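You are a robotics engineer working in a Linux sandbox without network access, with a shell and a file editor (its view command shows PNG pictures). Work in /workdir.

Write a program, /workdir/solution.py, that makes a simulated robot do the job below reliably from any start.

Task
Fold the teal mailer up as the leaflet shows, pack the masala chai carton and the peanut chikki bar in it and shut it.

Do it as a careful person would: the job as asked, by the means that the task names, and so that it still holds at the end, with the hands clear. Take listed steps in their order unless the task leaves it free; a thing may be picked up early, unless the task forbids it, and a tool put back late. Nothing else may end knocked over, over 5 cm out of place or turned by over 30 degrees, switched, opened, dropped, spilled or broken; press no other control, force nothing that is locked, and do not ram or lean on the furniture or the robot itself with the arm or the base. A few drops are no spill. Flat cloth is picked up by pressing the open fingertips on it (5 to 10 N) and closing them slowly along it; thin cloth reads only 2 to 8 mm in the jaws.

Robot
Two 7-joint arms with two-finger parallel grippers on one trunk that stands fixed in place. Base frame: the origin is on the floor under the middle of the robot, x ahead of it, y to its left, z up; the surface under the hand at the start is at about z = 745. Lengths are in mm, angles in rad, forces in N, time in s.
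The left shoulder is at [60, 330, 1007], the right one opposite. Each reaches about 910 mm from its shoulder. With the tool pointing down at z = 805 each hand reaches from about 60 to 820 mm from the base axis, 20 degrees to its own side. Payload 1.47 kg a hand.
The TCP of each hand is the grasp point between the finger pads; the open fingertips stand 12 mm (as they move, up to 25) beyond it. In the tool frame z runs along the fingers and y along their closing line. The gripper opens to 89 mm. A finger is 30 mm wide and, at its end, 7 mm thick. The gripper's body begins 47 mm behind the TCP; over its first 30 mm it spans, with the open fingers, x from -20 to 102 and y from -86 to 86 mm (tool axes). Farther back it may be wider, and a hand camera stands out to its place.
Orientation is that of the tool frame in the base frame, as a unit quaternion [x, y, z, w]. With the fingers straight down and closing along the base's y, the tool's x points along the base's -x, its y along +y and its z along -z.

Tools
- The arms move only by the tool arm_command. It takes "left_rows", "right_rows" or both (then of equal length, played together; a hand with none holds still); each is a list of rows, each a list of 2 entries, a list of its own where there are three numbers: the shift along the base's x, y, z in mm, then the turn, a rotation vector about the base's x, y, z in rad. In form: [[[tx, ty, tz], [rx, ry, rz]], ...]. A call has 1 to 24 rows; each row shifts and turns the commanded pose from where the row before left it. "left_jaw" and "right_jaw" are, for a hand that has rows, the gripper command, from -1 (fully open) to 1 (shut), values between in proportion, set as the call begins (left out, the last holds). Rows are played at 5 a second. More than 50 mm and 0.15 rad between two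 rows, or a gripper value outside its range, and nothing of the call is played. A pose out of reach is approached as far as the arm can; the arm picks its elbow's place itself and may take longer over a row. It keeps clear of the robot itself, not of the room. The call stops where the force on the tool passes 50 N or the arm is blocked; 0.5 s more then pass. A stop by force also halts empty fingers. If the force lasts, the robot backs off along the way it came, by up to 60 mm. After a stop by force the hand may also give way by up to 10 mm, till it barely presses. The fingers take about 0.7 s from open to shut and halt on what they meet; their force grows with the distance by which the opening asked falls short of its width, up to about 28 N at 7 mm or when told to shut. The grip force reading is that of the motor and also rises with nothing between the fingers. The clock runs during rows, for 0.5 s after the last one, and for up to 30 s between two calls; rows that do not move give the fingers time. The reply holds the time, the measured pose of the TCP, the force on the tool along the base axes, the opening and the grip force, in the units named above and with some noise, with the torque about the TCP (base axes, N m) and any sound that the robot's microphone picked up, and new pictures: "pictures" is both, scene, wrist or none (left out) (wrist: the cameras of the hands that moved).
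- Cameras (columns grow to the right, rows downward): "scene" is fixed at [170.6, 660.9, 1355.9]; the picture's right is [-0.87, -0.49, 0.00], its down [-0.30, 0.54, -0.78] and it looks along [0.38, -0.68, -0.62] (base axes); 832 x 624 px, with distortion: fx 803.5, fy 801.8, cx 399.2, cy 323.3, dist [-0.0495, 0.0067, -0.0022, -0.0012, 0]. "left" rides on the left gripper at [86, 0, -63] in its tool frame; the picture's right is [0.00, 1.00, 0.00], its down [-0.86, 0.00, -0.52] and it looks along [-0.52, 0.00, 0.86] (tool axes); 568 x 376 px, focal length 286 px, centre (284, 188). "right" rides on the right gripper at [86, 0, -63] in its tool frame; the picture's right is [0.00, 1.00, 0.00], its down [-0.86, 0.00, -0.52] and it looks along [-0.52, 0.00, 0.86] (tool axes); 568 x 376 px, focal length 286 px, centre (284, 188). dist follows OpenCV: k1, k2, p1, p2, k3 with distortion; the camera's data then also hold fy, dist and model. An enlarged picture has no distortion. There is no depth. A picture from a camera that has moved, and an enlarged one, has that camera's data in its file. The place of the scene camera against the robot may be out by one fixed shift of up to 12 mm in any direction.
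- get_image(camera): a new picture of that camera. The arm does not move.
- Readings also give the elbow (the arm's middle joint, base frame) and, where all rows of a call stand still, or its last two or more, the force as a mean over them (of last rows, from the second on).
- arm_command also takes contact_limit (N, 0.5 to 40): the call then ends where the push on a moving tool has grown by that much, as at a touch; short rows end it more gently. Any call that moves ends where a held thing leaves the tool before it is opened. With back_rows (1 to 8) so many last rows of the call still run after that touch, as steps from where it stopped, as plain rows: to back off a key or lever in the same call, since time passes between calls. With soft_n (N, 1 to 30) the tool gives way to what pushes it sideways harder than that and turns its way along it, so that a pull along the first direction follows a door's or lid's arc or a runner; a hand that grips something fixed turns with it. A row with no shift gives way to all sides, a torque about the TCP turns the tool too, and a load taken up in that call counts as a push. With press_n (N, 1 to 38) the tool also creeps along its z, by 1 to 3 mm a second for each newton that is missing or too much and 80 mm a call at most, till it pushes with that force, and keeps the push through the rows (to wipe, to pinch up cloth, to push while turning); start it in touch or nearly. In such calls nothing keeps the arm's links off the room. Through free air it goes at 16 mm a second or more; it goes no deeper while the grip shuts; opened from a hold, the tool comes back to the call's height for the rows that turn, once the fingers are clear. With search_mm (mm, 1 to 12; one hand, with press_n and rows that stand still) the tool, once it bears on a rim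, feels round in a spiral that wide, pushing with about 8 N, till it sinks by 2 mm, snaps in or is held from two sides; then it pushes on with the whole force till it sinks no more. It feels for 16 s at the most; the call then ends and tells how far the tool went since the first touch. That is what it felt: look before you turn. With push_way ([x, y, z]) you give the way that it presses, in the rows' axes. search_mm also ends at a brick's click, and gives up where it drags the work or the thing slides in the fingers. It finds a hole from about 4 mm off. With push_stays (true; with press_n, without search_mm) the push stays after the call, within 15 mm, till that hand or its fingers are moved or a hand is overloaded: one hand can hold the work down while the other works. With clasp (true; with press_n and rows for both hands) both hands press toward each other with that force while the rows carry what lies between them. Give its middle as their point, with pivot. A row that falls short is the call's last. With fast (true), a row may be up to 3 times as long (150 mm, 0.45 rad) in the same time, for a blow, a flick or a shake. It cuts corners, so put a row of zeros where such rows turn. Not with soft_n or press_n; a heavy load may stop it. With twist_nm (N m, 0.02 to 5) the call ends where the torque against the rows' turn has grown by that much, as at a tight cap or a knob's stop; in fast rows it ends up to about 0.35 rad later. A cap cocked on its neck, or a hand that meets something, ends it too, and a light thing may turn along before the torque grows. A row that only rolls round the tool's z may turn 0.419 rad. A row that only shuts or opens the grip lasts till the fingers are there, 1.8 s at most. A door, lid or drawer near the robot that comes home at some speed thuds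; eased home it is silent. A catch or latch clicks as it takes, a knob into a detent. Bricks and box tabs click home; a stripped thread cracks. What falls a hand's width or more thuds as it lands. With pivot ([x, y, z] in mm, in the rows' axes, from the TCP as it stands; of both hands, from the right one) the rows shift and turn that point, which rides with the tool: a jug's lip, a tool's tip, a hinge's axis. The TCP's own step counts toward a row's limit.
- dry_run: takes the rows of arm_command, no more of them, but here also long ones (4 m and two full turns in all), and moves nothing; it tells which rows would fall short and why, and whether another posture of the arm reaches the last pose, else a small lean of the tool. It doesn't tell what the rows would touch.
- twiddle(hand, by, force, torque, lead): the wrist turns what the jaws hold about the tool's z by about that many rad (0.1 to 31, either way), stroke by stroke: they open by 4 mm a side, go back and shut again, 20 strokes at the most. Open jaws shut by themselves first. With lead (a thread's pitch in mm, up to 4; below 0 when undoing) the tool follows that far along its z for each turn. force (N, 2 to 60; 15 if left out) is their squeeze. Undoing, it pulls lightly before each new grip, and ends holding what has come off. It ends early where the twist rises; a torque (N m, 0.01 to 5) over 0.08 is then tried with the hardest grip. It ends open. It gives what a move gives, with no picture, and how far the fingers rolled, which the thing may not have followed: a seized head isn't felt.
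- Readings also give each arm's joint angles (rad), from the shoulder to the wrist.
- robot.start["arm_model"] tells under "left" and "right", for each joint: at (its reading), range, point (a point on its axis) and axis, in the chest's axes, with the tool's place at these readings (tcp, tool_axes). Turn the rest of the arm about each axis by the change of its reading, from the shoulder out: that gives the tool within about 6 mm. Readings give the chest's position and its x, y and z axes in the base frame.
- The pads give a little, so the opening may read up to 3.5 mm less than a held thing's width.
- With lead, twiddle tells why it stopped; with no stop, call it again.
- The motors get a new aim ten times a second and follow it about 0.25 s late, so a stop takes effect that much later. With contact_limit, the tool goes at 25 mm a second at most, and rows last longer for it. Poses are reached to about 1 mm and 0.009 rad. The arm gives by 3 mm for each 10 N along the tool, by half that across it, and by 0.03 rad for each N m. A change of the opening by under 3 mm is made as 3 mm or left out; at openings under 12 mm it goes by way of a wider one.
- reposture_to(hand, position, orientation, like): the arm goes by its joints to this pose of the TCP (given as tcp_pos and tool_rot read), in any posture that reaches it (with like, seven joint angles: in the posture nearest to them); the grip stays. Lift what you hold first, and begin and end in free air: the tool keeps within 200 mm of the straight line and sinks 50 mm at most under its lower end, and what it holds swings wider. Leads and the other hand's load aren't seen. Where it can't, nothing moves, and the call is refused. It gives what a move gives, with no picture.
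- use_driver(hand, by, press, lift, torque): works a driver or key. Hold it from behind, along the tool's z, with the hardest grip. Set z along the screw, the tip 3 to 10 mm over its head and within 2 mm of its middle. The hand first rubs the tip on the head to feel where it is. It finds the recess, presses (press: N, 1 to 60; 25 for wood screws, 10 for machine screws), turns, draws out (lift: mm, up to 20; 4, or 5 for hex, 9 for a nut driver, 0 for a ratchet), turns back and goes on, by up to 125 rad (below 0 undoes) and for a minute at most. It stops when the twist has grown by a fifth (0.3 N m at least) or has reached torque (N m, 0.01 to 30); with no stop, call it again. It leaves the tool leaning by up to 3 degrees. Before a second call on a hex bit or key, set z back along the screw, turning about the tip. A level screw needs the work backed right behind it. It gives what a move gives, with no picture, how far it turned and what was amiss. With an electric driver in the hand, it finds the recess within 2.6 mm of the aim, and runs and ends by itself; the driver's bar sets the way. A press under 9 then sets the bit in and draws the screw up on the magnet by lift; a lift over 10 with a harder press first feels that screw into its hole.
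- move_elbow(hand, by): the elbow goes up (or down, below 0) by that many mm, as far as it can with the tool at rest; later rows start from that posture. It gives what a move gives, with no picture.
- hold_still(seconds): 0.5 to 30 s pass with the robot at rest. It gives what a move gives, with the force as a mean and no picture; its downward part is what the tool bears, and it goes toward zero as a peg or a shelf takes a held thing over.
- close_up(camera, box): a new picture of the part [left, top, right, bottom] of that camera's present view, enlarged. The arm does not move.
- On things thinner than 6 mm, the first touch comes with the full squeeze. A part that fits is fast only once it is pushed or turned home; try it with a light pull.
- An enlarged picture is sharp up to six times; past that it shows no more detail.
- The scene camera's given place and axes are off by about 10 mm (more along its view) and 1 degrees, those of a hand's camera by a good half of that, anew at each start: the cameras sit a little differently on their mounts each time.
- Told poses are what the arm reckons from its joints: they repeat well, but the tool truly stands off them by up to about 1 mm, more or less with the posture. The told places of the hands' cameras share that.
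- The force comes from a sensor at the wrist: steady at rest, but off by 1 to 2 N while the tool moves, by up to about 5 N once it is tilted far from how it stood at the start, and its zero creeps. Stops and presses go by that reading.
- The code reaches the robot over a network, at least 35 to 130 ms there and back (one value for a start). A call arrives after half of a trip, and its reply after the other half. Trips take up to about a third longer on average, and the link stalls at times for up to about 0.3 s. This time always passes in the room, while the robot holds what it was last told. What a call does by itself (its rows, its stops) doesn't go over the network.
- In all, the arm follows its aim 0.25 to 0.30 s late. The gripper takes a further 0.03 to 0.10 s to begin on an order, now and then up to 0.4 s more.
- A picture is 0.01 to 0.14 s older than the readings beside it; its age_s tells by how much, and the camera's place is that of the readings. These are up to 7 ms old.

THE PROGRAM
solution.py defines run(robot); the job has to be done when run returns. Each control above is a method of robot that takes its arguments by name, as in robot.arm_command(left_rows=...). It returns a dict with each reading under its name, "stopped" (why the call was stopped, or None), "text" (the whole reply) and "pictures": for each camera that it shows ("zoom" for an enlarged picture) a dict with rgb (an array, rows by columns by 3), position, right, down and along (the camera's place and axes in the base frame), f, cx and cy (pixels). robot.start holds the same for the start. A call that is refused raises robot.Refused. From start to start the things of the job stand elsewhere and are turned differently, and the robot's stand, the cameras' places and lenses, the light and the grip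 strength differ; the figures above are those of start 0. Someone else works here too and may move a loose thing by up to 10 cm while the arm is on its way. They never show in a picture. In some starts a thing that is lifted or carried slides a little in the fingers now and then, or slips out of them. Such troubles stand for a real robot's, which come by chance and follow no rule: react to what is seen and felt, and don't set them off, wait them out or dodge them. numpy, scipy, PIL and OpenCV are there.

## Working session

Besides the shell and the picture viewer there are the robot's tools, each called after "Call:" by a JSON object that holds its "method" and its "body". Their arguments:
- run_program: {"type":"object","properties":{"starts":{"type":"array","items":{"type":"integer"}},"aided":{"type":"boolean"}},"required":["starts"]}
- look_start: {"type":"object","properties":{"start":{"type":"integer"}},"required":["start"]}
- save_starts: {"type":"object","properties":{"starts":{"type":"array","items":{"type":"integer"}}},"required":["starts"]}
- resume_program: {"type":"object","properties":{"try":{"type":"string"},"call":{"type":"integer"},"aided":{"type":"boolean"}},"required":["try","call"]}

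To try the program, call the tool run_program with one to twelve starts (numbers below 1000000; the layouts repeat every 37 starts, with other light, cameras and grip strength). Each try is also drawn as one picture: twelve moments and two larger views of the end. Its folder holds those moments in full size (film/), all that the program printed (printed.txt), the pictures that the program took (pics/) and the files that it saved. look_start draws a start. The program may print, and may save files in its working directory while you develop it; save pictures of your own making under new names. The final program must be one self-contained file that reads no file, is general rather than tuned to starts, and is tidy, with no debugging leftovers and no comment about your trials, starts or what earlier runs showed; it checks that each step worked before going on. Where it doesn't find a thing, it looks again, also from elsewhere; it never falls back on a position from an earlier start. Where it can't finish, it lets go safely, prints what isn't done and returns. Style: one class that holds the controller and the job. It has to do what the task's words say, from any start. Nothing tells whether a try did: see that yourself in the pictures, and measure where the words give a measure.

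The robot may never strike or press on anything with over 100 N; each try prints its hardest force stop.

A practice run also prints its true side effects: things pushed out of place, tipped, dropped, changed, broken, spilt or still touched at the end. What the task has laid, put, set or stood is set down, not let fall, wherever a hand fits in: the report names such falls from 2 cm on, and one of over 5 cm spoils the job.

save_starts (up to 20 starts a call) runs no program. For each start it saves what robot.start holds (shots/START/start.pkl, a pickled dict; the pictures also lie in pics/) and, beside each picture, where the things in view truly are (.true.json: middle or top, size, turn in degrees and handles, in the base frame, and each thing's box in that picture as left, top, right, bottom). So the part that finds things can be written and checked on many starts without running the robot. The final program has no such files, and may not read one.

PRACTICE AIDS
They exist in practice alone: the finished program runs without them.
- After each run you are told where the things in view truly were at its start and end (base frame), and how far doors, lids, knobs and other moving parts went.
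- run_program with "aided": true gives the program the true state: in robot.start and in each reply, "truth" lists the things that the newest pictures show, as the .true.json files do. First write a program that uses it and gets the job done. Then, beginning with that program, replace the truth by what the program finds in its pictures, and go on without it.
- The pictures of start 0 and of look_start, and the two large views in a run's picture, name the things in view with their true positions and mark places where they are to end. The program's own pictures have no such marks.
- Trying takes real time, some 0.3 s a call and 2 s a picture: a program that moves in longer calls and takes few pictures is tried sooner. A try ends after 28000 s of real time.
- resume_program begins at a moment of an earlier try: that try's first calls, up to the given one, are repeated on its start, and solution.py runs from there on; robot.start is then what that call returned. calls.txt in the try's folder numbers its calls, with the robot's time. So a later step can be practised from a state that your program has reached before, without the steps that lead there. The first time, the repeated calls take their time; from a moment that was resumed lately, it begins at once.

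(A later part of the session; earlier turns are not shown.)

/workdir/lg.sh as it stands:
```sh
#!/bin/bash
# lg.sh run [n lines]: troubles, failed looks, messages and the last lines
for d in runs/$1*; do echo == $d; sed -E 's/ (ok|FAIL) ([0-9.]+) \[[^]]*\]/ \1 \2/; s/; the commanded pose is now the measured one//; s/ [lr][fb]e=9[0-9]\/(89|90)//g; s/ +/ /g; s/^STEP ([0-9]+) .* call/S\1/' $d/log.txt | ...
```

```bash
cd /workdir && cat src/3vision.py src/4things.py src/5arrange.py
```

```text
    # ------------------------------------------------------------------ pictures

    def snap(self, g):
        """A picture from a hand's camera, with maps of what the robot hides, of what is teal and of cut card edges."""
        picture = self.robot.get_image(camera=HAND[g])["pictures"][HAND[g]]
        return self.view(g, picture)

    def view(self, g, picture):
        rgb = cv2.GaussianBlur(picture["rgb"].astype(np.float32), (0, 0), 0.8)
        view = dict(picture, g=g, rgb=rgb, axes=np.array([picture[k] for k in ("right", "down", "along")]))
        clear = self.clear_part(view)
        green = rgb[..., 1] - rgb[..., 0]
        teal = green > 0.13 * (rgb[..., 1] + rgb[..., 0]) + 4
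        teal = cv2.morphologyEx(np.uint8(teal), cv2.MORPH_CLOSE, np.ones((7, 7)))
        brown = cv2.morphologyEx(rgb[..., 0], cv2.MORPH_TOPHAT, np.ones((9, 9))) / (rgb[..., 0] + 20)
        view.update(clear=clear, green=green, teal=np.where(teal, np.float32(1), -clear),
                    cut_edges=cv2.GaussianBlur(brown * teal * clear, (0, 0), 1.5))
        return view

    def clear_part(self, view):
        """1 where the view is free, 0 on its hand's fingers and on the other hand and forearm."""
        g, clear = view["g"], np.ones(view["rgb"].shape[:2], np.float32)
        half = self.read(g, "opening") / 2
        for side in (1, -1):
            for profile in ([(-2, -2), (6, -2), (14, 30), (14, 55), (-2, 55)], [(-2, 44), (26, 44), (45, 70), (-half, 70)]):
                part = [self.on_hand(g, x, side * (half + y), back) for x in (-17, 17) for y, back in profile]
                cv2.fillConvexPoly(clear, cv2.convexHull(np.int32(self.project(view, np.array(part)))), 0)
        half = self.read(-g, "opening") / 2
        balls = [(0, side * y, back, radius) for side in (1, -1)
                 for y, back, radius in ((half, 6, 18), (half + 4, 28, 22), (half + 14, 52, 28), (32, 85, 36))]
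        balls += [(86, 0, 100, 32), (45, 0, 115, 30)] + [(0, 0, back, 52) for back in range(120, 300, 30)]
        balls = [(self.on_hand(-g, *ball[:3]), ball[3]) for ball in balls]
        balls += [(centre, 65) for centre in np.linspace(balls[-1][0], self.read(-g, "elbow"), 9)]
        beyond_mailer = np.linalg.norm((self.rim() - view["position"])[:, :2], axis=1).max()
        for centre, radius in balls:
            ray = self.to_camera(view, centre)
            if -g in self.holds and np.linalg.norm((centre - view["position"])[:2]) > beyond_mailer:
                continue
            if ray[2] > max(radius, 0.5 * np.linalg.norm(ray)):
                size = view["f"] * radius * np.linalg.norm(ray) / ray[2] ** 2
                cv2.circle(clear, self.project(view, centre).astype(int).tolist(), int(size), 0, -1)
        return clear

    def to_camera(self, view, points):
        mount = self.mount[view["g"]]
        return ((points - view["position"]) @ view["axes"].T - mount[:3]) @ turn(*mount[3:])

    def project(self, view, points):
        rays = self.to_camera(view, points)
        return view["f"] * rays[..., :2] / np.maximum(rays[..., 2:], 5) + [view["cx"] - 0.5, view["cy"] - 0.5]

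    def from_above(self, view, image, grid, height=0):
        """An image of a view, laid on a level grid of places at that height over the table."""
        return sample(image, self.project(view, raised(grid, TABLE_Z + height)))

    # ------------------------------------------------------------------ seeing the mailer

    def to_base(self, points):
        return np.asarray(points, float) @ turn(0, 0, self.place[2]).T + vec(*self.place[:2], TABLE_Z)

    def to_mailer(self, points):
        return (points - vec(*self.place[:2], TABLE_Z)) @ turn(0, 0, self.place[2])

    def folded(self, points):
        """Where points of the flat blank's panels are now, in the base frame."""
        axes, hinge = turn(0, 0, self.place[2]) @ turn(-self.folds["back"] * self.tipped, 0, 0), vec(0, 56.5, HALF_CARD)
        frames = {"floor": (axes, self.to_base(hinge) - axes @ hinge)}
        for name, (parent, crease, axis, _) in PANELS.items():
            if parent:
                axes, origin = frames[parent]
                bent = axes @ turn(axis[0] * self.folds[name], axis[1] * self.folds[name], 0)
                frames[name] = bent, origin + (axes - bent) @ vec(*crease, HALF_CARD)
        return [points[name] @ axes.T + origin for name, (axes, origin) in frames.items()]

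    def rim(self, margin=0):
        return np.vstack(self.folded({name: both_faces(p + margin * n) for name, (p, n) in RIMS.items()}))

    def silhouette(self, view):
        mask = np.zeros(view["teal"].shape, np.float32)
        for corners in self.folded(CORNERS):
            for face in np.split(self.project(view, corners), 2):
                cv2.fillPoly(mask, [np.round(8 * face).astype(np.int32)], 1, shift=3)
        return mask

    def match_edges(self, view, reach):
        """Rim points on the expected silhouette, their normals in the picture and where the teal
        really ends along these; then how many points were looked for."""
        pixels = self.project(view, self.rim())
        ahead = self.folded({name: both_faces(p + 1j * n) for name, (p, n) in RIMS.items()})
        normals = (self.project(view, np.vstack(ahead)) - pixels) @ [[0, 1], [-1, 0]]
        normals /= np.linalg.norm(normals, axis=1, keepdims=True) + 1e-9

        def across(image, steps):
            return sample(image, pixels[:, None] + np.asarray(steps)[:, None] * normals[:, None])

        sides = across(self.silhouette(view), [-5, -3, -1.4, 1.4, 3, 5])
        behind, before = sides[:, :3].max(1) > 0.4, sides[:, 3:].max(1) > 0.4
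        normals[before] *= -1
        sought = (behind != before) & (across(view["clear"], [-4, 4]).min(1) > 0.99)
        steps = np.arange(-reach - 3, reach + 4)
        teal, green = across(view["teal"], steps), across(view["green"], steps)
        ends = (teal[:, 1:-5] > 0.5) & (teal[:, 5:-1] < -0.9)
        drop = green[:, :-2] - green[:, 2:]
        strength = ends * drop[:, 2:-2] / (1 + (steps[3:-3] / reach) ** 2)
        found = np.flatnonzero(sought & (strength.max(1) > 0))
        window = strength[found].argmax(1)[:, None] + np.arange(5)
        weights = np.maximum(drop[found[:, None], window], 0) ** 2
        offsets = (weights * steps[window + 1]).sum(1) / weights.sum(1)
        return found, normals[found], (pixels * normals).sum(1)[found] + offsets, sought.sum()

    def fit(self, views, calibrate=False):
        """Fit the mailer's place and folds (and the cameras' mounts) to its outline in the views.
        Tells whether the outline was found and fixes the place."""
        names = [name for name in PANELS if self.folds[name]]
        slack = [5 if name in ("front", "back", "lid", "flap") or name[0] == "wing" else 3 for name in names]
        slack = np.r_[30, 30, 10, slack, [5, 5, 5, 0.6, 0.6, 0.6] * 2 * calibrate]
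        prior = np.r_[self.place, [self.folds[name] for name in names], self.mount[1], self.mount[-1]]

        def misses(change, matches):
            state = prior.copy()
            state[:len(slack)] += change * slack
            self.place, self.mount = state[:3], {1: state[-12:-6], -1: state[-6:]}
            self.folds.update(zip(names, state[3:]))
            rim = self.rim()
            return np.concatenate([(self.project(view, rim[found]) * normals).sum(1) - ends
                                   for view, (found, normals, ends, _) in zip(views, matches)])

        change, unit = np.zeros(len(slack)), np.eye(len(slack))
        for reach in (24, 16, 10, 6, 4, 3):
            matches = [self.match_edges(view, reach) for view in views]
            miss = misses(change, matches)
            slopes = np.array([misses(change + 1e-3 * e, matches) - miss for e in unit]).T / 1e-3
            step = np.zeros(len(slack))
            for _ in range(5):
                weights = 0.25 / (1 + ((miss + slopes @ step) / (reach / 4)) ** 2)
                information = slopes.T * weights @ slopes + unit
                step = -np.linalg.solve(information, slopes.T @ (weights * miss) + change)
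            change += step
            miss = misses(change, matches)
        self.agreement = (abs(miss) < 1.5).sum() / max(60, sum(match[3] for match in matches))
        self.doubt = (np.sqrt(np.diag(np.linalg.inv(information))) * slack)[:3]
        return self.agreement > 0.6 and self.doubt.max() < 1.5

    def search(self, views, turns):
        """Set the mailer's place to where on the table, at one of these turns, most of it is teal."""
        cell, border, layer = 5, 60, 15
        grid = np.arange(0, 1150, cell)[:, None] + 1j * np.arange(-800, 800, cell)
        points = self.to_mailer(self.rim(-4))[::3]
        levels = np.round(points[:, 2] / layer).astype(int)
        teal = {level: sum(self.from_above(view, view["teal"], grid, level * layer) for view in views)
                for level in set(levels)}
        inner = grid[border:-border, border:-border]
        best = -np.inf
        for angle in turns:
            cells = np.round(points @ turn(0, 0, angle).T / cell).astype(int) + border
            score = sum(teal[level][i:i + inner.shape[0], j:j + inner.shape[1]]
                        for level, (i, j, _) in zip(levels, cells))
            if score.max() > best:
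                best, spot = score.max(), inner.flat[score.argmax()]
                self.place = vec(spot.real, spot.imag, angle)

    def overlap(self, views):
        """Teal pixels less other pixels within the expected silhouettes."""
        return sum((self.silhouette(view) * view["teal"]).sum() for view in views)

    def settle(self, views, guesses):
        """Set the mailer's place to the one with most overlap that is reached from these guesses."""
        def loss(place):
            self.place = place
            return -self.overlap(views)

        simplex = np.vstack([np.zeros(3), np.diag([40, 40, 15])])
        self.place = min((minimize(loss, guess, method="Nelder-Mead", options={"initial_simplex": guess + simplex,
                                                                               "maxfev": 90})
                          for guess in guesses), key=lambda result: result.fun).x

    def scan_fold(self, views, name):
        """Set a fold to the angle that explains the views best; in doubt it stays as expected."""
        expected, scores = self.folds[name], {}
        middles = {panel: raised(points, HALF_CARD) for panel, (points, _) in RIMS.items()}
        for angle in [expected, *range(-15, 130, 3)]:
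            self.folds[name] = angle
            rim = self.folded(middles)[list(PANELS).index(name)]
            scores[angle] = self.overlap(views) - 4 * min(abs(angle - expected), 25)
            if name[0].endswith("ear"):
                scores[angle] += 150 * sum(sample(view["cut_edges"], self.project(view, rim)[None]).sum()
                                           for view in views)
        self.folds[name] = max(scores, key=scores.get)

    # ------------------------------------------------------------------ seeing the table and the goods

    def map_table(self, views):
        """Find the table's near edge, and how far each place is from anything that is not bare table."""
        centre = self.blank_middle()
        votes, rise = np.zeros((2, *TABLE_GRID.shape), np.float32)
        for view in views:
            rgb = cv2.blur(self.from_above(view, view["rgb"], TABLE_GRID), (3, 3))
            teal = self.from_above(view, view["teal"], TABLE_GRID)
            seen = cv2.erode(np.uint8(teal < -0.99), np.ones((7, 7))) > 0
            near = seen & (abs(TABLE_GRID - centre) < 260) & (TABLE_GRID.real > centre.real - 120)
            rise += seen * np.clip(np.gradient(rgb[..., 0] - rgb[..., 2], axis=0), -8, 8)
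            if near.sum() > 2000:
                light = rgb.sum(2) + 1
                tint = rgb / light[..., None]
                alike = np.linalg.norm(tint - np.median(tint[near], 0), axis=2) < 0.022
                votes += seen * np.where(alike & (light > 0.65 * np.median(light[near])), 1, -0.8)
        along = np.arange(-350, 350, 10)
        angles, offsets = (a.ravel() for a in np.meshgrid(np.arange(-40, 40, 0.5), np.arange(-380, -90, 1.5)))
        lines = centre + cis(angles)[:, None] * (offsets[:, None] + 1j * along)
        best = on_grid(rise, lines).sum(1).argmax()
        self.edge = centre + cis(angles[best]) * offsets[best], angles[best]
        covered = np.zeros(TABLE_GRID.shape, np.uint8)
        for corners in self.folded(CORNERS):
            cv2.fillConvexPoly(covered, cv2.convexHull(np.int32(grid_pixels(corners @ [1, 1j, 0]))), 1)
        bare = (votes > 0) | (cv2.dilate(covered, np.ones((9, 9))) > 0) | (self.inside_edge(TABLE_GRID) < 12)
        bare = cv2.morphologyEx(np.uint8(bare), cv2.MORPH_CLOSE, np.ones((9, 9)))
        for name, spot in self.goods.items():
            cv2.fillConvexPoly(bare, np.int32(grid_pixels(footprint(name, spot)).round()), 0)
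        self.room = np.float32(TABLE_CELL * (distance_transform_edt(bare) - distance_transform_edt(1 - bare)))

    def inside_edge(self, places):
        point, angle = self.edge
        return ((places - point) / cis(angle)).real

    def colour_blobs(self, view, name, vivid):
        """Convex outlines of the patches that have this thing's colour, red or yellow, at least so vividly."""
        red, green, blue = np.moveaxis(view["rgb"], 2, 0)
        if name == "masala chai carton":
            mask = (red > (1 + 0.45 * vivid) * green + 8) & (green - blue < 0.3 * (red - blue))
        else:
            mask = (red > (1.3 + 0.8 * vivid) * blue + 8) & (green - blue > 0.4 * (red - blue)) & (red > 1.05 * green)
        mask = cv2.morphologyEx(np.uint8(mask), cv2.MORPH_CLOSE, np.ones((9, 9)))
        hulls = []
        for outline in cv2.findContours(mask, cv2.RETR_EXTERNAL, cv2.CHAIN_APPROX_SIMPLE)[0]:
            if cv2.contourArea(outline) > 150:
                patch = cv2.fillPoly(np.zeros_like(mask), [outline], 1)
                body = cv2.dilate(cv2.erode(patch, np.ones((7, 7))), np.ones((13, 13))) & patch
                if body.sum() > 150:
                    hulls.append(np.float32(cv2.convexHull(cv2.findNonZero(body))[:, 0]))
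        return hulls

    def find_thing(self, views, name, rest=0):
        """Middle and turn (of the short side) of a thing lying flat at that height, or None."""
        height = GOODS[name][0][2]

        def misfit(spot, view, blob):
            corners = raised(footprint(name, spot), TABLE_Z + rest + vec([0], [height]))
            hull = cv2.convexHull(np.float32(self.project(view, corners.reshape(8, 3))))[:, 0]
            both = cv2.contourArea(cv2.convexHull(np.vstack([hull, blob])))
            return 2 - (cv2.contourArea(hull) + cv2.contourArea(blob)) / both

        def labelled(spot, view):
            face = complex(*spot[:2]) + cis(spot[2]) * (vec([-12], [0], [12]) + 1j * vec(-34, 34, -8, 0, 8))
            red, _, blue = self.from_above(view, view["rgb"], face, rest + height).mean(0).T
            pale = blue / (red + 1)
            return pale[2:].mean() > pale[:2].max() + 0.06

        blobs = [(view, blob) for view in views for vivid in (0.4, 1, 1.7)
                 for blob in self.colour_blobs(view, name, vivid)]
        best, most = None, 0.005
        self.fits = []  #DEV
        for view, blob in blobs:
            ray = np.r_[(blob.mean(0) - [view["cx"], view["cy"]]) / view["f"], 1] @ view["axes"]
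            x, y, _ = view["position"] + ray * (TABLE_Z + rest + height - view["position"][2]) / min(ray[2], -0.2)
            first = min((vec(x, y, a) for a in range(0, 180, 15)), key=lambda spot: misfit(spot, view, blob))
            if misfit(first, view, blob) < 0.7:
                simplex = first + np.vstack([np.zeros(3), 6 * np.eye(3)])
                spot = minimize(misfit, first, (view, blob), "Nelder-Mead", options={"initial_simplex": simplex}).x
                support = sum(max(0, 0.3 - misfit(spot, *pair)) ** 3 for pair in blobs)
                support *= 1 if labelled(spot, view) else 0.15
                self.fits = sorted(self.fits + [[round(support ** (1 / 3), 2), *np.round(spot).tolist()]])[::-1][:3]  #DEV
                if support > most:
                    best, most = spot, support
        return best
    # ------------------------------------------------------------------ surveying and placing the blank

    def visit(self, poses):
        self.move({g: [pose] for g, pose in poses.items()}, dwell=1)
        return [self.snap(g) for g in HAND]

    def over_blank(self):
        """Pictures from both hands, side by side over the flat blank."""
        middle = self.blank_middle()
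        x, y = min(middle.real, 600) - 30, np.clip(middle.imag, -150, 150)
        return self.visit({g: vec(x, y - g * 160, 960, 0, 0, 0) for g in HAND})

    def survey(self):
        """Look at the table from all sides; the flat blank also serves to calibrate the cameras."""
        def station(x, y, azimuth):
            return {g: vec(x, -g * y, 1100, g * azimuth, 0, 0) for g in HAND}

        self.move({g: [np.r_[self.aim[g][:2], 1110, self.aim[g][3:]]] for g in HAND}, jaws={1: 0, -1: 0})
        stations = [station(400, 170, 165), station(540, 240, 90), station(620, 170, 0), station(560, 260, -90)]
        for g in sorted(HAND, key=lambda g: g * self.aim[g][1], reverse=True):
            self.repose(g, stations[0][g])
        views = [view for poses in stations for view in self.visit(poses)]
        self.search(views, range(0, 360, 4))
        self.require(self.fit(views, calibrate=True), "the flat mailer cannot be made out")
        views += self.over_blank()
        self.require(self.fit(views, calibrate=True), "the flat mailer does not lie still")
        stations = [station(640, 340, 20), station(420, 400, -30), station(660, 150, 60)]
        for name in GOODS:
            while (spot := self.find_thing(views, name)) is None:
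                self.require(stations, f"the {name} cannot be made out")
                views += self.visit(stations.pop(0))
            self.goods[name] = spot
        self.map_table(views)

    def blank_middle(self):
        return complex(*self.place[:2]) + cis(self.place[2]) * BLANK_MIDDLE

    def crowding(self, middles, turns, margin=20):
        """By how much the blank, with its middle there and so turned, would be too near other things."""
        middles, turns = np.broadcast_arrays(middles, turns)
        rim = np.concatenate([points[::3] for points, _ in RIMS.values()]) - BLANK_MIDDLE
        room = on_grid(self.room, middles.reshape(-1, 1) + cis(turns.reshape(-1, 1)) * rim).min(1)
        return np.maximum(0, margin - room).reshape(middles.shape)

    def work_place(self):
        """The middle and turn at which the blank lies free, about square to the table's edge
        and near the robot's middle, with its front wall overhanging."""
        point, angle = self.edge
        skews = np.arange(-12, 13, 4)
        turns = self.place[2] + wrap(angle - 90 - self.place[2]) + skews
        fronts = point + 1j * cis(angle) * np.arange(-300, 301, 10)[:, None]
        goals = fronts + cis(turns) * (BLANK_MIDDLE + 76j)
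        cost = (fronts.imag / 70) ** 2 + 0.3 * abs(skews) + self.crowding(goals, turns)
        i, k = np.unravel_index(cost.argmin(), cost.shape)
        return goals[i, k], turns[k]

    def roomy_place(self):
        """The free place a little farther from the table's edge where the arms work most easily."""
        shifts = cis(self.edge[1]) * (np.arange(0, 91, 10)[:, None] + 1j * np.arange(-40, 41, 10)).ravel()
        places = complex(*self.place[:2]) + shifts
        cost = abs((places - EASY_PLACE) / 50) ** 2
        cost += sum(self.crowding(self.blank_middle() + part * shifts, self.place[2], 32) for part in (0.5, 1))
        best = places[cost.argmin()]
        return vec(best.real, best.imag, self.place[2])

    def free_way(self, goal, goal_turn):
        """Middles and turns along the shortest way to the goal that keeps clear of other things."""
        count = 12 + int(abs(goal_turn - self.place[2]) / 5)
        line = np.linspace(self.blank_middle(), goal, count)
        turns = np.interp(range(count), [2, count - 3], [self.place[2], goal_turn])
        steps = np.arange(-126, 127, 7)
        offsets = (steps[:, None] + 1j * steps).ravel()
        swerve = abs(offsets[:, None] - offsets) ** 2 / 40
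        costs = [abs(offsets) ** 2]
        for middle, angle in zip(line[-2:0:-1], turns[-2:0:-1]):
            overhang = np.maximum(0, 110 - self.inside_edge(middle + offsets))
            costs.append(self.crowding(middle + offsets, angle) ** 2 + overhang ** 2 + (swerve + costs[-1]).min(1))
        way = [costs[0].argmin()]
        for cost in reversed(costs):
            way.append((swerve[way[-1]] + cost).argmin())
        return line + offsets[way], turns

    def slide_blank(self, middles, turns):
        """Press on the flat blank with both hands, far apart, and lead it along a way."""
        spots = [x + 1j * y for x in range(-200, 201, 10) for y in range(-100, 271, 10) if any(
            cv2.pointPolygonTest(np.float32(panel[3]), (x, y), True) >= 22 for panel in PANELS.values())]
        ways = middles + cis(turns) * (np.array(spots)[:, None] - BLANK_MIDDLE)
        ways += FINGER_CREEP * (ways - ways[:, :1])
        off_table = np.maximum(0, 30 - self.inside_edge(ways)).max(1)
        tracks = {}
        for g in HAND:
            stretch = np.maximum(0, abs(ways - self.shoulder(g)) - 700).max(1)
            wanted = middles.mean() * (1 - g * 150j / abs(middles.mean()))
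            way = ways[np.argmin(abs(ways.mean(1) - wanted) + 5 * (off_table + stretch))]
            inward = self.shoulder(g) - way.mean()
            lean = -8j * g + np.clip((abs(inward) - 560) / 12, 0, 14) * inward / abs(inward)
            angles = [(a - turns.mean(), lean.real, lean.imag) for a in turns]
            tracks[g] = np.array([np.r_[raised(place, TABLE_Z + 10) - tip_length(0) * tool_axes(*tool)[:, 2], tool]
                                  for place, tool in zip(way, angles)])
        rise = np.r_[UP, 0, 0, 0]
        self.move({g: [track[0] + height * rise for height in (90, 60, 0)] for g, track in tracks.items()})
        self.send({g: [STILL] * 6 for g in HAND}, press_n=8, push_way=[0, 0, -1])
        self.move({g: list(self.aim[g] + track[1:] - track[0]) for g, track in tracks.items()},
                  step=14, press_n=8, push_way=[0, 0, -1])
        self.move({g: [self.aim[g] + 20 * rise, self.aim[g] + 70 * rise] for g in HAND})
        origin = middles[-1] - cis(turns[-1]) * BLANK_MIDDLE
        self.place = vec(origin.real, origin.imag, turns[-1])

    def arrange_blank(self):
        """Slide and turn the blank to its work place, stroke by stroke."""
        for _ in range(10):
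            goal, goal_turn = self.work_place()
            miss = (goal - self.blank_middle()) / cis(self.edge[1])
            if abs(miss.real) < 11 and abs(miss.imag) < 25 and abs(goal_turn - self.place[2]) < 5:
                return
            middles, turns = self.free_way(goal, goal_turn)
            stroke = abs(turns - turns[0]) < 50
            self.slide_blank(middles[stroke], turns[stroke])
            if not self.find(self.over_blank()):
                self.survey()
        raise RuntimeError("the blank cannot be brought to the table's edge")
```

```bash
cd /workdir && cat src/6fold.py
```

```text
    # ------------------------------------------------------------------ looking and holding

    @staticmethod
    def lookout(azimuth):
        """A waypoint above and beside the mailer from which the hand's camera sees it."""
        return (145 + 30 * cosd(azimuth), 10 + 80 * sind(azimuth), 235), azimuth, \
            (33 * max(0, cosd(azimuth)) ** 2, 12 * min(0, sind(azimuth)))

    def park(self, g, azimuth):
        """Bring a free hand to its lookout, with the elbow up."""
        self.release(g)
        goal = self.pose(g, *self.lookout(azimuth), opening=0)
        if np.linalg.norm(goal - self.aim[g]) < 15 and not self.opening[g]:
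            return
        part_turn = self.aim[g][3] + np.clip(goal[3] - self.aim[g][3], -30, 30)
        self.move({g: [np.r_[goal[:3], part_turn, goal[4:]]]}, jaws={g: 0})
        if abs(goal[3] - self.aim[g][3]) > 1 or abs(self.read(g, "joint angles")[2]) > 0.35:
            self.repose(g, goal)

    def track(self, views):
        """Bring the mailer's place and folds up to date; tells whether it was found about as expected."""
        place, folds = self.place.copy(), dict(self.folds)
        self.fit(views)
        self.folds.update(folds)
        for name in self.in_work:
            self.scan_fold(views, name)
        if self.fit(views):
            return True
        self.place, self.folds = place, folds
        return False

    def find(self, views):
        """Track the mailer; if it is not where it was, search the views for it."""
        if self.track(views):
            return True
        place = self.place.copy()
        self.search(views, place[2] + np.arange(-60, 61, 4))
        self.settle(views, [place, self.place])
        if self.track(views):
            return True
        self.place = place
        return False

    def stays(self, g):
        """Whether the hand's camera sees the mailer where it was."""
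        place = self.place.copy()
        return self.find([self.snap(g)]) and np.linalg.norm(self.place - place) < 8

    def look(self, g, azimuth=255):
        """Find the mailer from the lookout; failing that, from higher up and other sides."""
        self.park(g, azimuth)
        found = self.find([self.snap(g)])
        for other in (0, 90, 255):
            if not found:
                self.repose(g, self.pose(g, (150, 40 * sind(other), 330), other))
                found = self.find([self.snap(g)])
        self.require(found, "the mailer cannot be made out")
        self.park(g, azimuth)

    def push_way(self, g):
        """Down and, on flat card, a little toward the shoulder, so that the arm does not give sideways."""
        inward = self.shoulder(g) - complex(*self.aim[g][:2])
        return raised(0.35 * (self.holds[g] != "rim") * inward / abs(inward), -1)

    def hold(self, g, where):
        """Press the mailer to the table with the shut fingers, leaning out of the other hand's way."""
        (x, y, z), _, azimuth, lean, spot, newtons = HOLDS[where]
        self.release(g)
        tips = [(x + 50, y, 115), (x + 12, y, z + 30), (x + 12, y, z + 30), (x, y, z + 4)]
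        self.path(g, *[(tip, azimuth, (lean, 0), spot) for tip in tips])
        self.holds[g], self.tipped = where, where == "back wall"
        self.press(g, newtons, 8, self.push_way(g), push_stays=True)
        self.require(abs(self.tip(g, spot)[2] - z) < 4, "the holding finger missed its place")

    def steady(self, g, where, azimuth=255):
        """Have the other hand hold the mailer there, unless it does already, and look with this one."""
        place, play, holding_azimuth, _, spot, _ = HOLDS[where]
        for _ in range(3):
            if self.holds.get(-g) != where:
                if self.holds.get(g) != where:
                    self.park(g, azimuth)
                self.look(-g, holding_azimuth)
                self.hold(-g, where)
            self.look(g, azimuth)
            if np.linalg.norm(self.tip(-g, spot) - place) < play:
                return
            self.release(-g)
        raise RuntimeError("the mailer does not stay under the holding finger")

    def pinch(self, g):
        """Take the front wall between the fingers."""
        self.release(g)
        self.path(g, ((110, -61, 125), 180, (30, 0)), *[((75, -61, 80), 180, (30, 0))] * 3,
                  ((45, -59, 24), 180, (30, 0)), opening=40, dwell=1)
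        self.holds[g] = "pinch"
        self.path(g, ((45, -56.5, 24), 180, (30, 0)), opening=0, dwell=3)
        self.require(1 < self.read(g, "opening") < 6, "the front wall is not in the fingers")

    def release(self, g):
        back = -tool_axes(*self.aim[g][3:])[:, 2]
        if self.holds.get(g) == "pinch":
            del self.holds[g]
            self.jaw(g, 30)
            self.shift(g, 75 * back)
        elif g in self.holds:
            off = -12 * self.push_way(g)
            del self.holds[g]
            self.aim[g], self.aim_unsure[g] = self.measured(g), False
            self.shift(g, off, off + 40 * (back + UP))
            self.aim_unsure[g] = True

    # ------------------------------------------------------------------ folding the box

    def fold_front(self, g):
        """Lift the front wall from under the table's edge and crease it well past upright."""
        def against(a, lean):
            return on_wall(-1, a, 53, 40), 90, (0, -lean), TOE

        if self.folds["front"] < 20:
            self.arrange_blank()
        self.steady(g, "blank", 90)
        under = vec(0, 0.5, -0.866)
        tips = [(40, -140, 80), (40, -128, 25), (40, -128, -26), (40, -108, -26)]
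        tips += [on_wall(-1, a, 63, 40) + under * depth
                 for a, depth in [(0, 23), (8, 22), (16, 20), (28, 18), (42, 16), (60, 13)]]
        if self.folds["front"] >= 20:
            tips = [(40, -140, 80), (40, -135, 12)] + tips[-3:]
        else:
            self.require(self.inside_edge(complex(*self.to_base((40, -119.5, 0))[:2])) < -24, "the blank has moved")
        self.path(g, *[(tip, 90, (0, -30), TOE) for tip in tips[:2]])
        self.path(g, *[(tip, 90, (0, -30), TOE) for tip in tips[2:]], step=25)
        self.folds["front"] = 84
        self.path(g, against(75, 28), against(90, 25), against(110, 20), against(122, 15))
        self.path(g, against(136, 12), against(150, 10), step=3, dwell=20)
        self.path(g, against(125, 8), against(100, 8), against(70, 8), ((55, -110, 100), 90))
        self.folds["front ear", 1] = self.folds["front ear", -1] = -10
        self.look(g, 70)
        self.require(self.folds["front"] > 72, "the front wall does not stand")

    def crease_back(self, g):
        """Crease the back wall till it slants off the table far enough for a finger to get under the lid."""
        self.steady(g, self.holds.get(-g, "side wall"), 90)
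        for _ in range(3):
            if self.folds["back"] < 20:
                self.raise_floor(g)
                self.look(g)
        self.require(self.folds["back"] >= 20, "the back wall did not rise")

    def raise_floor(self, g):
        """Hold the back wall down, raise the floor by the front wall and lay it down again where there is room."""
        def lifted(a):
            pitch = 0.72 * a
            tip = 45, 56.5 - 113 * cosd(a) + 22.6 * sind(pitch), HALF_CARD + 113 * sind(a) + 22.6 * cosd(pitch)
            return tip, 180, (30, 0), (0, 0), -pitch

        first = max(0, self.folds["back"])
        self.pinch(g)
        self.release(-g)
        self.path(g, lifted(first))
        self.hold(-g, "back wall")
        self.path(g, *map(lifted, np.linspace(first, 60, 7)), dwell=20)
        self.require(self.read(g, "opening") > 1, "the front wall slipped out of the fingers")
        self.path(g, *map(lifted, (50, 40, 30)))
        self.folds["back"] = 26
        self.release(-g)
        self.path(-g, ((210, 40, 115), 90, (33, 0), PAD))
        self.place = self.roomy_place()
        self.path(g, *map(lifted, (30, 20, 10, 0)), step=5, contact_limit=7)
        self.hold(-g, "side wall")

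    def fold_back(self, g):
        """Push the lid up from behind its wing, then crease the back wall well past upright."""
        def behind(a, up, x, lower=0, lean=32):
            return on_wall(1, a, up, x) - lower * UP, 270, (lean, 0), TOE

        self.steady(g, "side wall")
        self.path(g, ((185, 60, 130), 270, (25, 0)), *[(tip, 270, (25, 0), TOE) for tip in
                                                       [(175, 215, 80), (108, 228, 50), (100, 225, 15)]])
        self.path(g, behind(20, 158, 84, 40, 25), behind(27, 157, 86, 36, 25), behind(35, 156, 88, 32, 27),
                  behind(45, 156, 90, 27, 30), behind(60, 156, 93, 22, 30), step=25)
        self.folds["back"] = 89
        self.path(g, behind(75, 157, 93, 22, 30), behind(90, 132, 98), behind(105, 128, 98), behind(120, 120, 90),
                  step=25)
        self.path(g, behind(130, 100, 76), behind(138, 75, 68), behind(142, 58, 62), behind(156, 54, 60),
                  step=8, dwell=36)
        self.path(g, behind(140, 60, 64), behind(134, 80, 70), behind(128, 100, 80), behind(118, 122, 95),
                  behind(100, 128, 100), behind(85, 130, 103), behind(68, 130, 108),
                  ((200, 110, 130), 270, (32, 0)), ((200, 0, 140), 270, (20, 0)), step=25)
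        self.folds["back ear", 1] = self.folds["back ear", -1] = -14
        self.look(g)
        self.require(self.folds["back"] > 86, "the back wall does not stand")

    def fold_ear(self, g, end):
        """Sweep an ear of the front (end -1) or back wall inward, almost flat on its wall."""
        def against(a, z, lean):
            along, normal = vec(cosd(a), -end * sind(a), 0), vec(-sind(a), -end * cosd(a), 0)
            touch = vec(90, end * (56.5 + 0.15 * z), z) + 39 * along - HALF_CARD * normal
            return touch - np.clip(normal * (4, 3, 0), -1, 1) * (5, 14.7, 0), 270, lean

        name = "back ear" if end > 0 else "front ear", g
        self.steady(g, "floor")
        if end > 0:
            approach = [((190, 20, 85), (35, -8)), ((185, 115, 55), (52, -8)), ((170, 120, 40), (52, -10)),
                        ((131, 120, 30), (54, -14)), ((131, 100, 30), (54, -18))]
            sweep = [((130, 60, 29), 270, (54, -18)), ((127, 36, 26), 270, (53, -18)), ((121, 24, 22), 270, (50, -16)),
                     ((114, 13, 20), 270, (46, -14)), ((97, 3, 15), 270, (36, -12)), ((91, 2, 14), 270, (21, -10)),
                     against(115, 12, (15, -8)), against(140, 10, (12, -8)), against(160, 9, (10, -9))]
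        else:
            approach = [(tip, (15, 0)) for tip in [(170, -104, 70), (160, -106, 24), (126, -106, 20)]]
            sweep = [against(a, z, (lean, 0)) for a, z, lean in
                     [(-20, 18, 15), (15, 16, 15), (45, 16, 15), (70, 16, 12), (90, 16, 10),
                      (115, 14, 10), (140, 11, 10), (163, 10, 10)]]
        self.path(g, *[(tip, 270, lean) for tip, lean in approach])
        self.folds[name] = 91
        self.path(g, *sweep, step=12, turn_step=4, dwell=15)
        self.path(g, against(140, 12, (10, -3)), against(115, 16, (12, -3)), against(90, 22, (15, -3)),
                  ((125, 0, 50), 270, (20, -3)), ((150, -5, 85), 270, (20, 0)), step=25)
        self.look(g)
        self.require(self.folds[name] > 78, "the ear still stands out")

    def fold_side(self, g):
        """Raise an outer side wall, roll its inner wall down over the ears and click the tabs in."""
        if self.clicks > 1 and self.folds["outer", g] > 80:
            return
        if self.holds.get(-g) != "pinch":
            self.park(g, 255)
            self.look(-g)
            self.pinch(-g)
        self.look(g)
        if self.folds["back"] < 87:
            self.straighten_back(g)
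        self.raise_side(g)
        self.lock_side(g)

    def straighten_back(self, g):
        """Push the back wall upright, so that its ear sinks below the side wall's top."""
        def behind(a):
            return on_wall(1, a, 130, 88), 270, (38, 0), TOE

        self.path(g, *[(tip, 270, (38, 0)) for tip in [(200, 20, 140), (195, 135, 130), (100, 135, 130)]],
                  behind(65), behind(80), step=35)
        self.path(g, behind(97), step=10, dwell=5)
        self.path(g, behind(72), ((200, 115, 130), 270, (38, 0)), ((200, 0, 140), 270, (20, 0)))
        self.folds.update(back=87, front=90)
        self.look(g)

    def raise_side(self, g):
        """Rock the box to lift the side off the table, get under it and push it up and over."""
        pivot, tilt = (95, 11) if self.folds["outer", -g] > 45 else (200, 9)

        def rocked(part):
            a, arm = part * tilt, pivot - 45
            tip = pivot - arm * cosd(a) + 24 * sind(a), -56.5, arm * sind(a) + 24 * cosd(a)
            return self.pose(-g, tip, 180, (30 + a, 0))

        def beside(x, z, lean, spot=(0, 0)):
            return (x, -3, z), 270, (lean, 0), spot

        def outside(a, up, lean, spot):
            return beside(93.4 + up * cosd(a) + HALF_CARD * sind(a), HALF_CARD + up * sind(a), lean, spot)

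        def low(*places):
            return [self.pose(g, *beside(x, z, 45)) for x, z in places]

        finger = (0, 27)
        if self.folds["outer", g] > 35:
            self.path(g, beside(170, 140, 30), opening=46)
            self.path(g, *[beside(*place, (0, -23)) for place in
                           [(165, 85, 30), (150, 60, 30), (135, 45, 30), (115, 48, 28), (99, 52, 20)]], step=10)
        else:
            self.path(g, beside(235, 140, 30))
            self.move({g: low((245, 80), (250, 65), (238, 28)), -g: [rocked(0), rocked(1)]}, dwell=1)
            self.move({g: low((212, 28), (210, 30), (206, 35), (199, 42)),
                       -g: [rocked(part) for part in (1, 0.67, 0.33, 0)]}, step=8)
            self.path(g, outside(32, 108, 45, PAD), outside(45, 108, 42, PAD), outside(60, 110, 35, PAD),
                      outside(75, 112, 28, PAD), step=20)
            self.path(g, outside(77, 112, 25, finger), opening=46, step=12)
            self.path(g, *[beside(*place, finger) for place in
                           [(95, 113, 20), (80, 112, 18), (62, 100, 15), (52, 84, 10), (48, 66, 6)]], step=10)
        self.path(g, beside(47, 52, 3, finger), beside(46, 38, 0, finger), step=7)

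    def lock_side(self, g):
        """Squeeze the inner wall to the outer one, then press on their top with the palm."""
        self.clicks = 0
        for opening, z in [(38, 28), (32, 16), (32, 8), (20, 8), (0, 8)]:
            width = max(opening, 10)
            blocked = self.move({g: [self.pose(g, (95.3 - width / 2, -3, z), 270, opening=width)]},
                                jaws={g: opening}, step=5, dwell=2 if opening else 8, contact_limit=14)
            self.require(not blocked, "the inner wall does not go down")
        self.folds.update({("outer", g): 90, ("top", g): 93, ("inner", g): 86})
        self.jaw(g, 16)
        self.path(g, ((89, -3, 12), 270), ((89, 8, 20), 270, (0, -15)), ((89, 22, 25), 270, (0, -30)), step=12, dwell=1)
        self.press(g, 7, 6)
        self.press(g, 7, 4, jaws={g: 0})
        self.press(g, 12, 3, jaws={g: 16})
        for newtons in (20, 28, 36, 36):
            if self.clicks < 2:
                self.press(g, newtons, 5)
        self.shift(g, turn(0, 0, self.place[2]) @ (0, -3, 10))
        self.path(g, ((89, 0, 80), 270, (0, -20)), ((100, -15, 110), 270, (0, -5)), opening=26)
        self.look(g)
        self.require(self.clicks and self.folds["outer", g] > 80, "the tabs did not click in")

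    # ------------------------------------------------------------------ shutting it

    def fold_flap(self, g):
        """Take the tuck flap by its corner and turn it about its crease, the lid staying upright."""
        def corner(pitch, lid=0, out=0):
            tip = 45 + out * sind(FLAP_LEAN), *on_flap(lid, pitch - lid, 24 + out * cosd(FLAP_LEAN), 0)
            return tip, 0, (FLAP_LEAN, 0), (0, 0), pitch

        self.steady(g, "rim", 0)
        first = max(0, self.folds["flap"])
        self.path(g, corner(first, out=75), corner(first, out=65), corner(first), opening=70, dwell=1)
        self.path(g, corner(first), opening=0, dwell=4)
        self.require(1 < self.read(g, "opening") < 6, "the tuck flap is not in the fingers")
        self.folds["flap"] = 65
        self.path(g, *[corner(a, -a / 11) for a in np.linspace(first, 110, 12)], turn_step=7, dwell=15)
        self.path(g, corner(100, -7), corner(90, -4), corner(80, -2), corner(72), turn_step=7)
        self.jaw(g, 36)
        self.path(g, corner(72, out=50), corner(60, out=70), corner(30, out=110), turn_step=7)
        self.look(g, 0)
        self.require(self.folds["flap"] > 50, "the tuck flap is not folded")

    def fold_wing(self, g):
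        """Sweep a lid wing forward, almost flat on the lid."""
        def against(a, lean, lid=5, out=43):
            y, z = on_lid(lid, 52, off=0)
            y += HALF_CARD * cosd(a) - out * sind(a) + 4.2 * np.clip(3 * cosd(a), -1, 1)
            return (82.3 + out * cosd(a) + HALF_CARD * sind(a), y, z), 0, lean, HEEL

        self.steady(g, "rim", 0)
        self.path(g, ((190, 80, 160), 0, (45, 0)), ((160, 85, 125), 0, (45, 0), HEEL), ((125, 85, 117), 0, (45, 0), HEEL))
        self.folds["wing", g] = 94
        self.path(g, *[against(a, (45, 0), 10) for a in (0, 25, 50, 70, 90)], against(115, (45, -8)),
                  against(140, (42, -16), 2), against(160, (40, -22), 0), against(175, (40, -24), -3), step=12, dwell=20)
        self.path(g, against(150, (42, -20)), against(120, (45, -10)), against(90, (45, 0)),
                  against(60, (45, 0), out=50), ((170, -20, 140), 0, (35, 0)), step=20)
        self.look(g)
        self.require(self.folds["wing", g] > 80, "the wing is not folded")

    def lower_lid(self, g):
        """Crease the lid by pushing it down till the tuck flap is just above the front wall."""
        def behind(a, off=HALF_CARD):
            return (28, *on_lid(a, 95, off=off) + (4.2, 0)), 0

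        self.steady(g, "rim", 0)
        self.path(g, ((110, 85, 215), 0, (5, 0)), ((28, 88, 200), 0), behind(0, 28))
        self.folds["lid"] = 32
        self.path(g, *map(behind, (0, 20, 40, 52, 62)), step=20, dwell=20)
        self.path(g, behind(45), behind(30), ((60, 10, 205), 0))
        self.look(g, 0)
        self.require(self.folds["lid"] > 22, "the lid did not come down")

    def tuck_lid(self, g):
        """With one fingertip on the tuck flap and one on the lid, lead the flap down behind the
        front wall; then press the lid home."""
        def against(lid, flap, off=HALF_CARD, lean=35):
            to_middle = gap / 2 + 4.2 * np.clip((140 - lid - flap) / 30, 0, 1)
            return (28, *on_flap(lid, flap, 34, off) + to_middle * vec(cosd(lean), sind(lean))), 0, (0, -lean)

        self.steady(g, "rim", 0)
        gap, lid, flap = 37, self.folds["lid"] + self.folds["back"] - 90, self.folds["flap"]
        if lid < 62:
            self.path(g, ((40, -20, 220), 0, (0, -15)), against(lid, flap, 25), against(lid, flap, 5), opening=gap)
            self.path(g, against(lid + 4, 85), against(min(lid + 10, 50), 105), against(52, 110), against(58, 110),
                      against(64, 109), against(68, 106), against(68, 106, 7, 25), against(68, 106, 8, 14),
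                      step=5, turn_step=2, dwell=15, contact_limit=14)
            self.path(g, ((28, -45, 110), 0, (0, -14)), ((60, -55, 170), 0, (0, -10)))
            self.folds.update(lid=77, flap=99)
            self.look(g, 0)
            self.require(self.folds["lid"] > 62, "the tuck flap is not in the box")
        self.path(g, ((28, -40, 140), 0, (0, -10)))
        self.folds.update(lid=91, flap=88)
        self.path(g, ((28, -42, 85), 0, (0, -10)), ((28, -44, 70), 0, (0, -10)), step=8, contact_limit=14)
        self.press(g, 9, 20)
        height = self.tip(g)[2]
        self.shift(g, 60 * UP)
        self.look(g, 0)
        self.require(height < 67 and self.folds["lid"] > 85, "the lid is not home")
```

```bash
cd /workdir && ./lg.sh 074 0; for s in 54 55 63 65; do echo == $s; grep -n -B3 -m1 "TROUBLE" runs/074_start$s/log.txt | cut -c1-200; done
```

```text
== runs/074_start54
S11 TROUBLE 190 it found no way there; nothing moved
S11 TROUBLE 199 it found no way there; nothing moved
S11 TROUBLE 208 it found no way there; nothing moved
S11 TROUBLE 217 it found no way there; nothing moved
== runs/074_start55
S11 TROUBLE 191 it found no way there; nothing moved
S11 TROUBLE 200 it found no way there; nothing moved
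S11 TROUBLE 209 it found no way there; nothing moved
S11 TROUBLE 218 it found no way there; nothing moved
== runs/074_start57
S5  look 86 l FAIL 0.59 [498.5 95.5 274.4] err [-0.9 -5.4 1.6 0. ] F=81/76 B=92/79 lbe=91/96
S5  look 86 l FAIL 0.60 [504.8 98.9 278.4] err [ 1.2 -12.1 -2.4 0. ] F=81/76 B=92/79 lbe=91/96
S5  look 88 l FAIL 0.54 [498.5 95.5 274.4] err [-0.9 -5.4 1.6 0. ] F=81/76 B=92/79 lbe=91/96
S5  look 88 l FAIL 0.54 [506.3 94.9 279.4] err [ -3.3 -12.9 -3.4 0. ] F=81/76 B=92/79 lbe=91/96
== runs/074_start59
S5  look 85 l FAIL 0.45 [446. -29.5 278.1] err [ 0.4 -1.1 0.9 0. ] F=84/80 B=91/82 lbe=91/93
S6  look 86 l FAIL 0.53 [446.2 -30.7 280.4] err [-0.9 -1. -1.4 0. ] F=84/80 B=84/82 lfe=-10/-10
S6  look 86 l FAIL 0.49 [445.9 -31.8 279.6] err [-2. -0.6 -0.6 0. ] F=84/80 B=84/82 lfe=-10/-10
== runs/074_start60
S2  ! 35 ['stopped in row 12 (left hand): the force on the tool passed its limit at 50 N (the readings are from after the stop)']
S2 TROUBLE 35 the arm was stopped (stopped in row 12 (left hand): the force on the tool passed its limit at 50 N (the readings are from after the stop))
== runs/074_start61
== runs/074_start62
== runs/074_start63
S12 TROUBLE 224 it found no way there; nothing moved
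S12 TROUBLE 233 it found no way there; nothing moved
S12 TROUBLE 242 it found no way there; nothing moved
S12 TROUBLE 251 it found no way there; nothing moved
== runs/074_start65
S11 TROUBLE 189 it found no way there; nothing moved
S11 TROUBLE 198 it found no way there; nothing moved
S11 TROUBLE 207 it found no way there; nothing moved
S11 TROUBLE 216 it found no way there; nothing moved
== runs/074_start66
S5  look 84 l FAIL 0.56 [438.3 60. 276.4] err [ 1. -0.4 0.6 0. ] F=76/74 B=94/82 rbe=-21/-28 lbe=91/93
S5  look 84 l FAIL 0.59 [446.1 61.4 278.1] err [ 1.3 -8.3 -1.1 0. ] F=76/74 B=94/82 rbe=-21/-28 lbe=91/93
S6  look 89 l FAIL 0.56 [438.7 59.8 277.4] err [ 0.7 -0.8 -0.4 0. ] F=76/74 B=97/82 rbe=-22/-28 lfe=-11/-10
== runs/074_start67
== runs/074_start68
== 54
40- look 183 l ok 0.84 [0.4 0.4 0.4] [502.8  -0.9 277.8] err [ 0.  -0.8  0.2  0. ] F=91/90 B=90/89 rT=93/86 rI=86/93 lfe=96/90 lO=102/nan lT=93/85 lI=86/95
41-STEP 11 packing the masala chai carton call 183 t 357.6
42- look 188 l ok 0.89 [0.3 0.4 0.2] [502.6  -0.3 277.9] err [ 0.6 -0.7  0.1  0. ] F=91/nan B=91/nan rT=93/86 rI=86/93 lfe=96/90 lO=102/90 lT=93/85 lI=86/95
43:TROUBLE 190 it found no way there; nothing moved
== 55
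41- look 184 r ok 0.90 [0.4 0.4 0.4] [ 495.5 -151.5  256.9] err [-0.4 -0.6  0.1  0. ] F=91/90 B=90/89 rfe=96/90 rO=91/nan rT=93/85 rI=86/94 lT=93/84 lI=86/96
42-STEP 11 packing the masala chai carton call 184 t 362.2
43- look 189 l ok 0.93 [0.3 0.4 0.2] [ 496.9 -146.9  255.9] err [ 1.5 -1.6  0.1  0. ] F=91/nan B=90/nan rfe=96/90 rT=93/85 rI=86/94 lT=93/84 lI=86/96
44:TROUBLE 191 it found no way there; nothing moved
== 63
52- sight 219 [534.4 -78.5  83.8] [[0.39, 534.0, -79.0, 84.0], [0.39, 534.0, -79.0, 84.0], [0.39, 534.0, -79.0, 84.0]] ([532.0, -79.0, 758.0], 84.0, 0)
53-STEP 12 packing the peanut chikki bar call 220 t 417.9
54- look 222 r ok 0.90 [0.3 0.4 0.2] [ 530.8 -103.4  263.9] err [-0.3 -0.8  0.1  0. ] F=94/nan B=90/nan rfe=96/90 rT=93/85 rI=86/94 lT=93/85 lI=86/95
55:TROUBLE 224 it found no way there; nothing moved
== 65
39- look 182 r ok 0.90 [0.5 0.4 0.4] [528.4 -56.1 256.5] err [ 0.2 -1.4  0.5  0. ] F=91/90 B=90/89 rfe=96/90 rO=91/nan rT=93/84 rI=86/95 lfe=96/90 lT=93/83 lI=86/96
40-STEP 11 packing the masala chai carton call 182 t 375.0
41- look 187 l ok 0.90 [0.3 0.4 0.3] [527.4 -51.  255.2] err [ 1.1 -0.2 -0.2  0. ] F=91/nan B=90/nan rfe=96/90 rT=93/84 rI=86/95 lfe=96/90 lT=93/83 lI=86/96
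42:TROUBLE 189 it found no way there; nothing moved
```

```bash
cd /workdir && for s in 54:190 55:191 63:224 65:189; do d=runs/074_start${s%:*}; n=${s#*:}; sed -n "$((n-1)),$((n+1))p" $d/calls.txt | cut -c1-330; grep "^$((n-1)) " $d/q.txt; done; ls runs/074_start55/pics | grep scene
```

```text
189 365.9 s arm_command
190 366.1 s get_image
191 367.1 s arm_command
189 hover 1158 [ 0.5 -0.3 -0.   2.3 -0.1  0.9 -2.5] [  30. -346. 1303.] [ 0.6 -0.  -0.1  1.9 -0.   1.3 -2.3] [  99.  311. 1302.]
190 371.5 s arm_command
191 371.8 s get_image
192 372.8 s arm_command
190 hover 1158 [ 0.2 -0.6  0.   2.5 -0.1  1.  -2.4] [ -65. -358. 1275.] [ 0.5  0.4  0.2  1.4 -0.1  1.4 -2.4] [ 189.  248. 1262.]
223 420.8 s arm_command
224 421.0 s get_image
225 422.3 s arm_command
223 hover 1158 [ 0.3 -0.1 -0.1  1.9 -0.   1.3 -2.5] [  95. -323. 1303.] [ 0.4 -0.   0.3  2.  -0.1  1.  -2.3] [  94.  301. 1301.]
188 383.5 s arm_command
189 383.8 s get_image
190 384.8 s arm_command
188 hover 1158 [ 0.5 -0.4 -0.   2.4 -0.2  1.  -2.1] [   4. -359. 1298.] [ 0.5  0.3 -0.   1.5  0.   1.3 -2.7] [ 171.  268. 1276.]
000_scene.json
000_scene.png
228_scene.json
228_scene.png
237_scene.json
237_scene.png
246_scene.json
246_scene.png
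255_scene.json
255_scene.png
```

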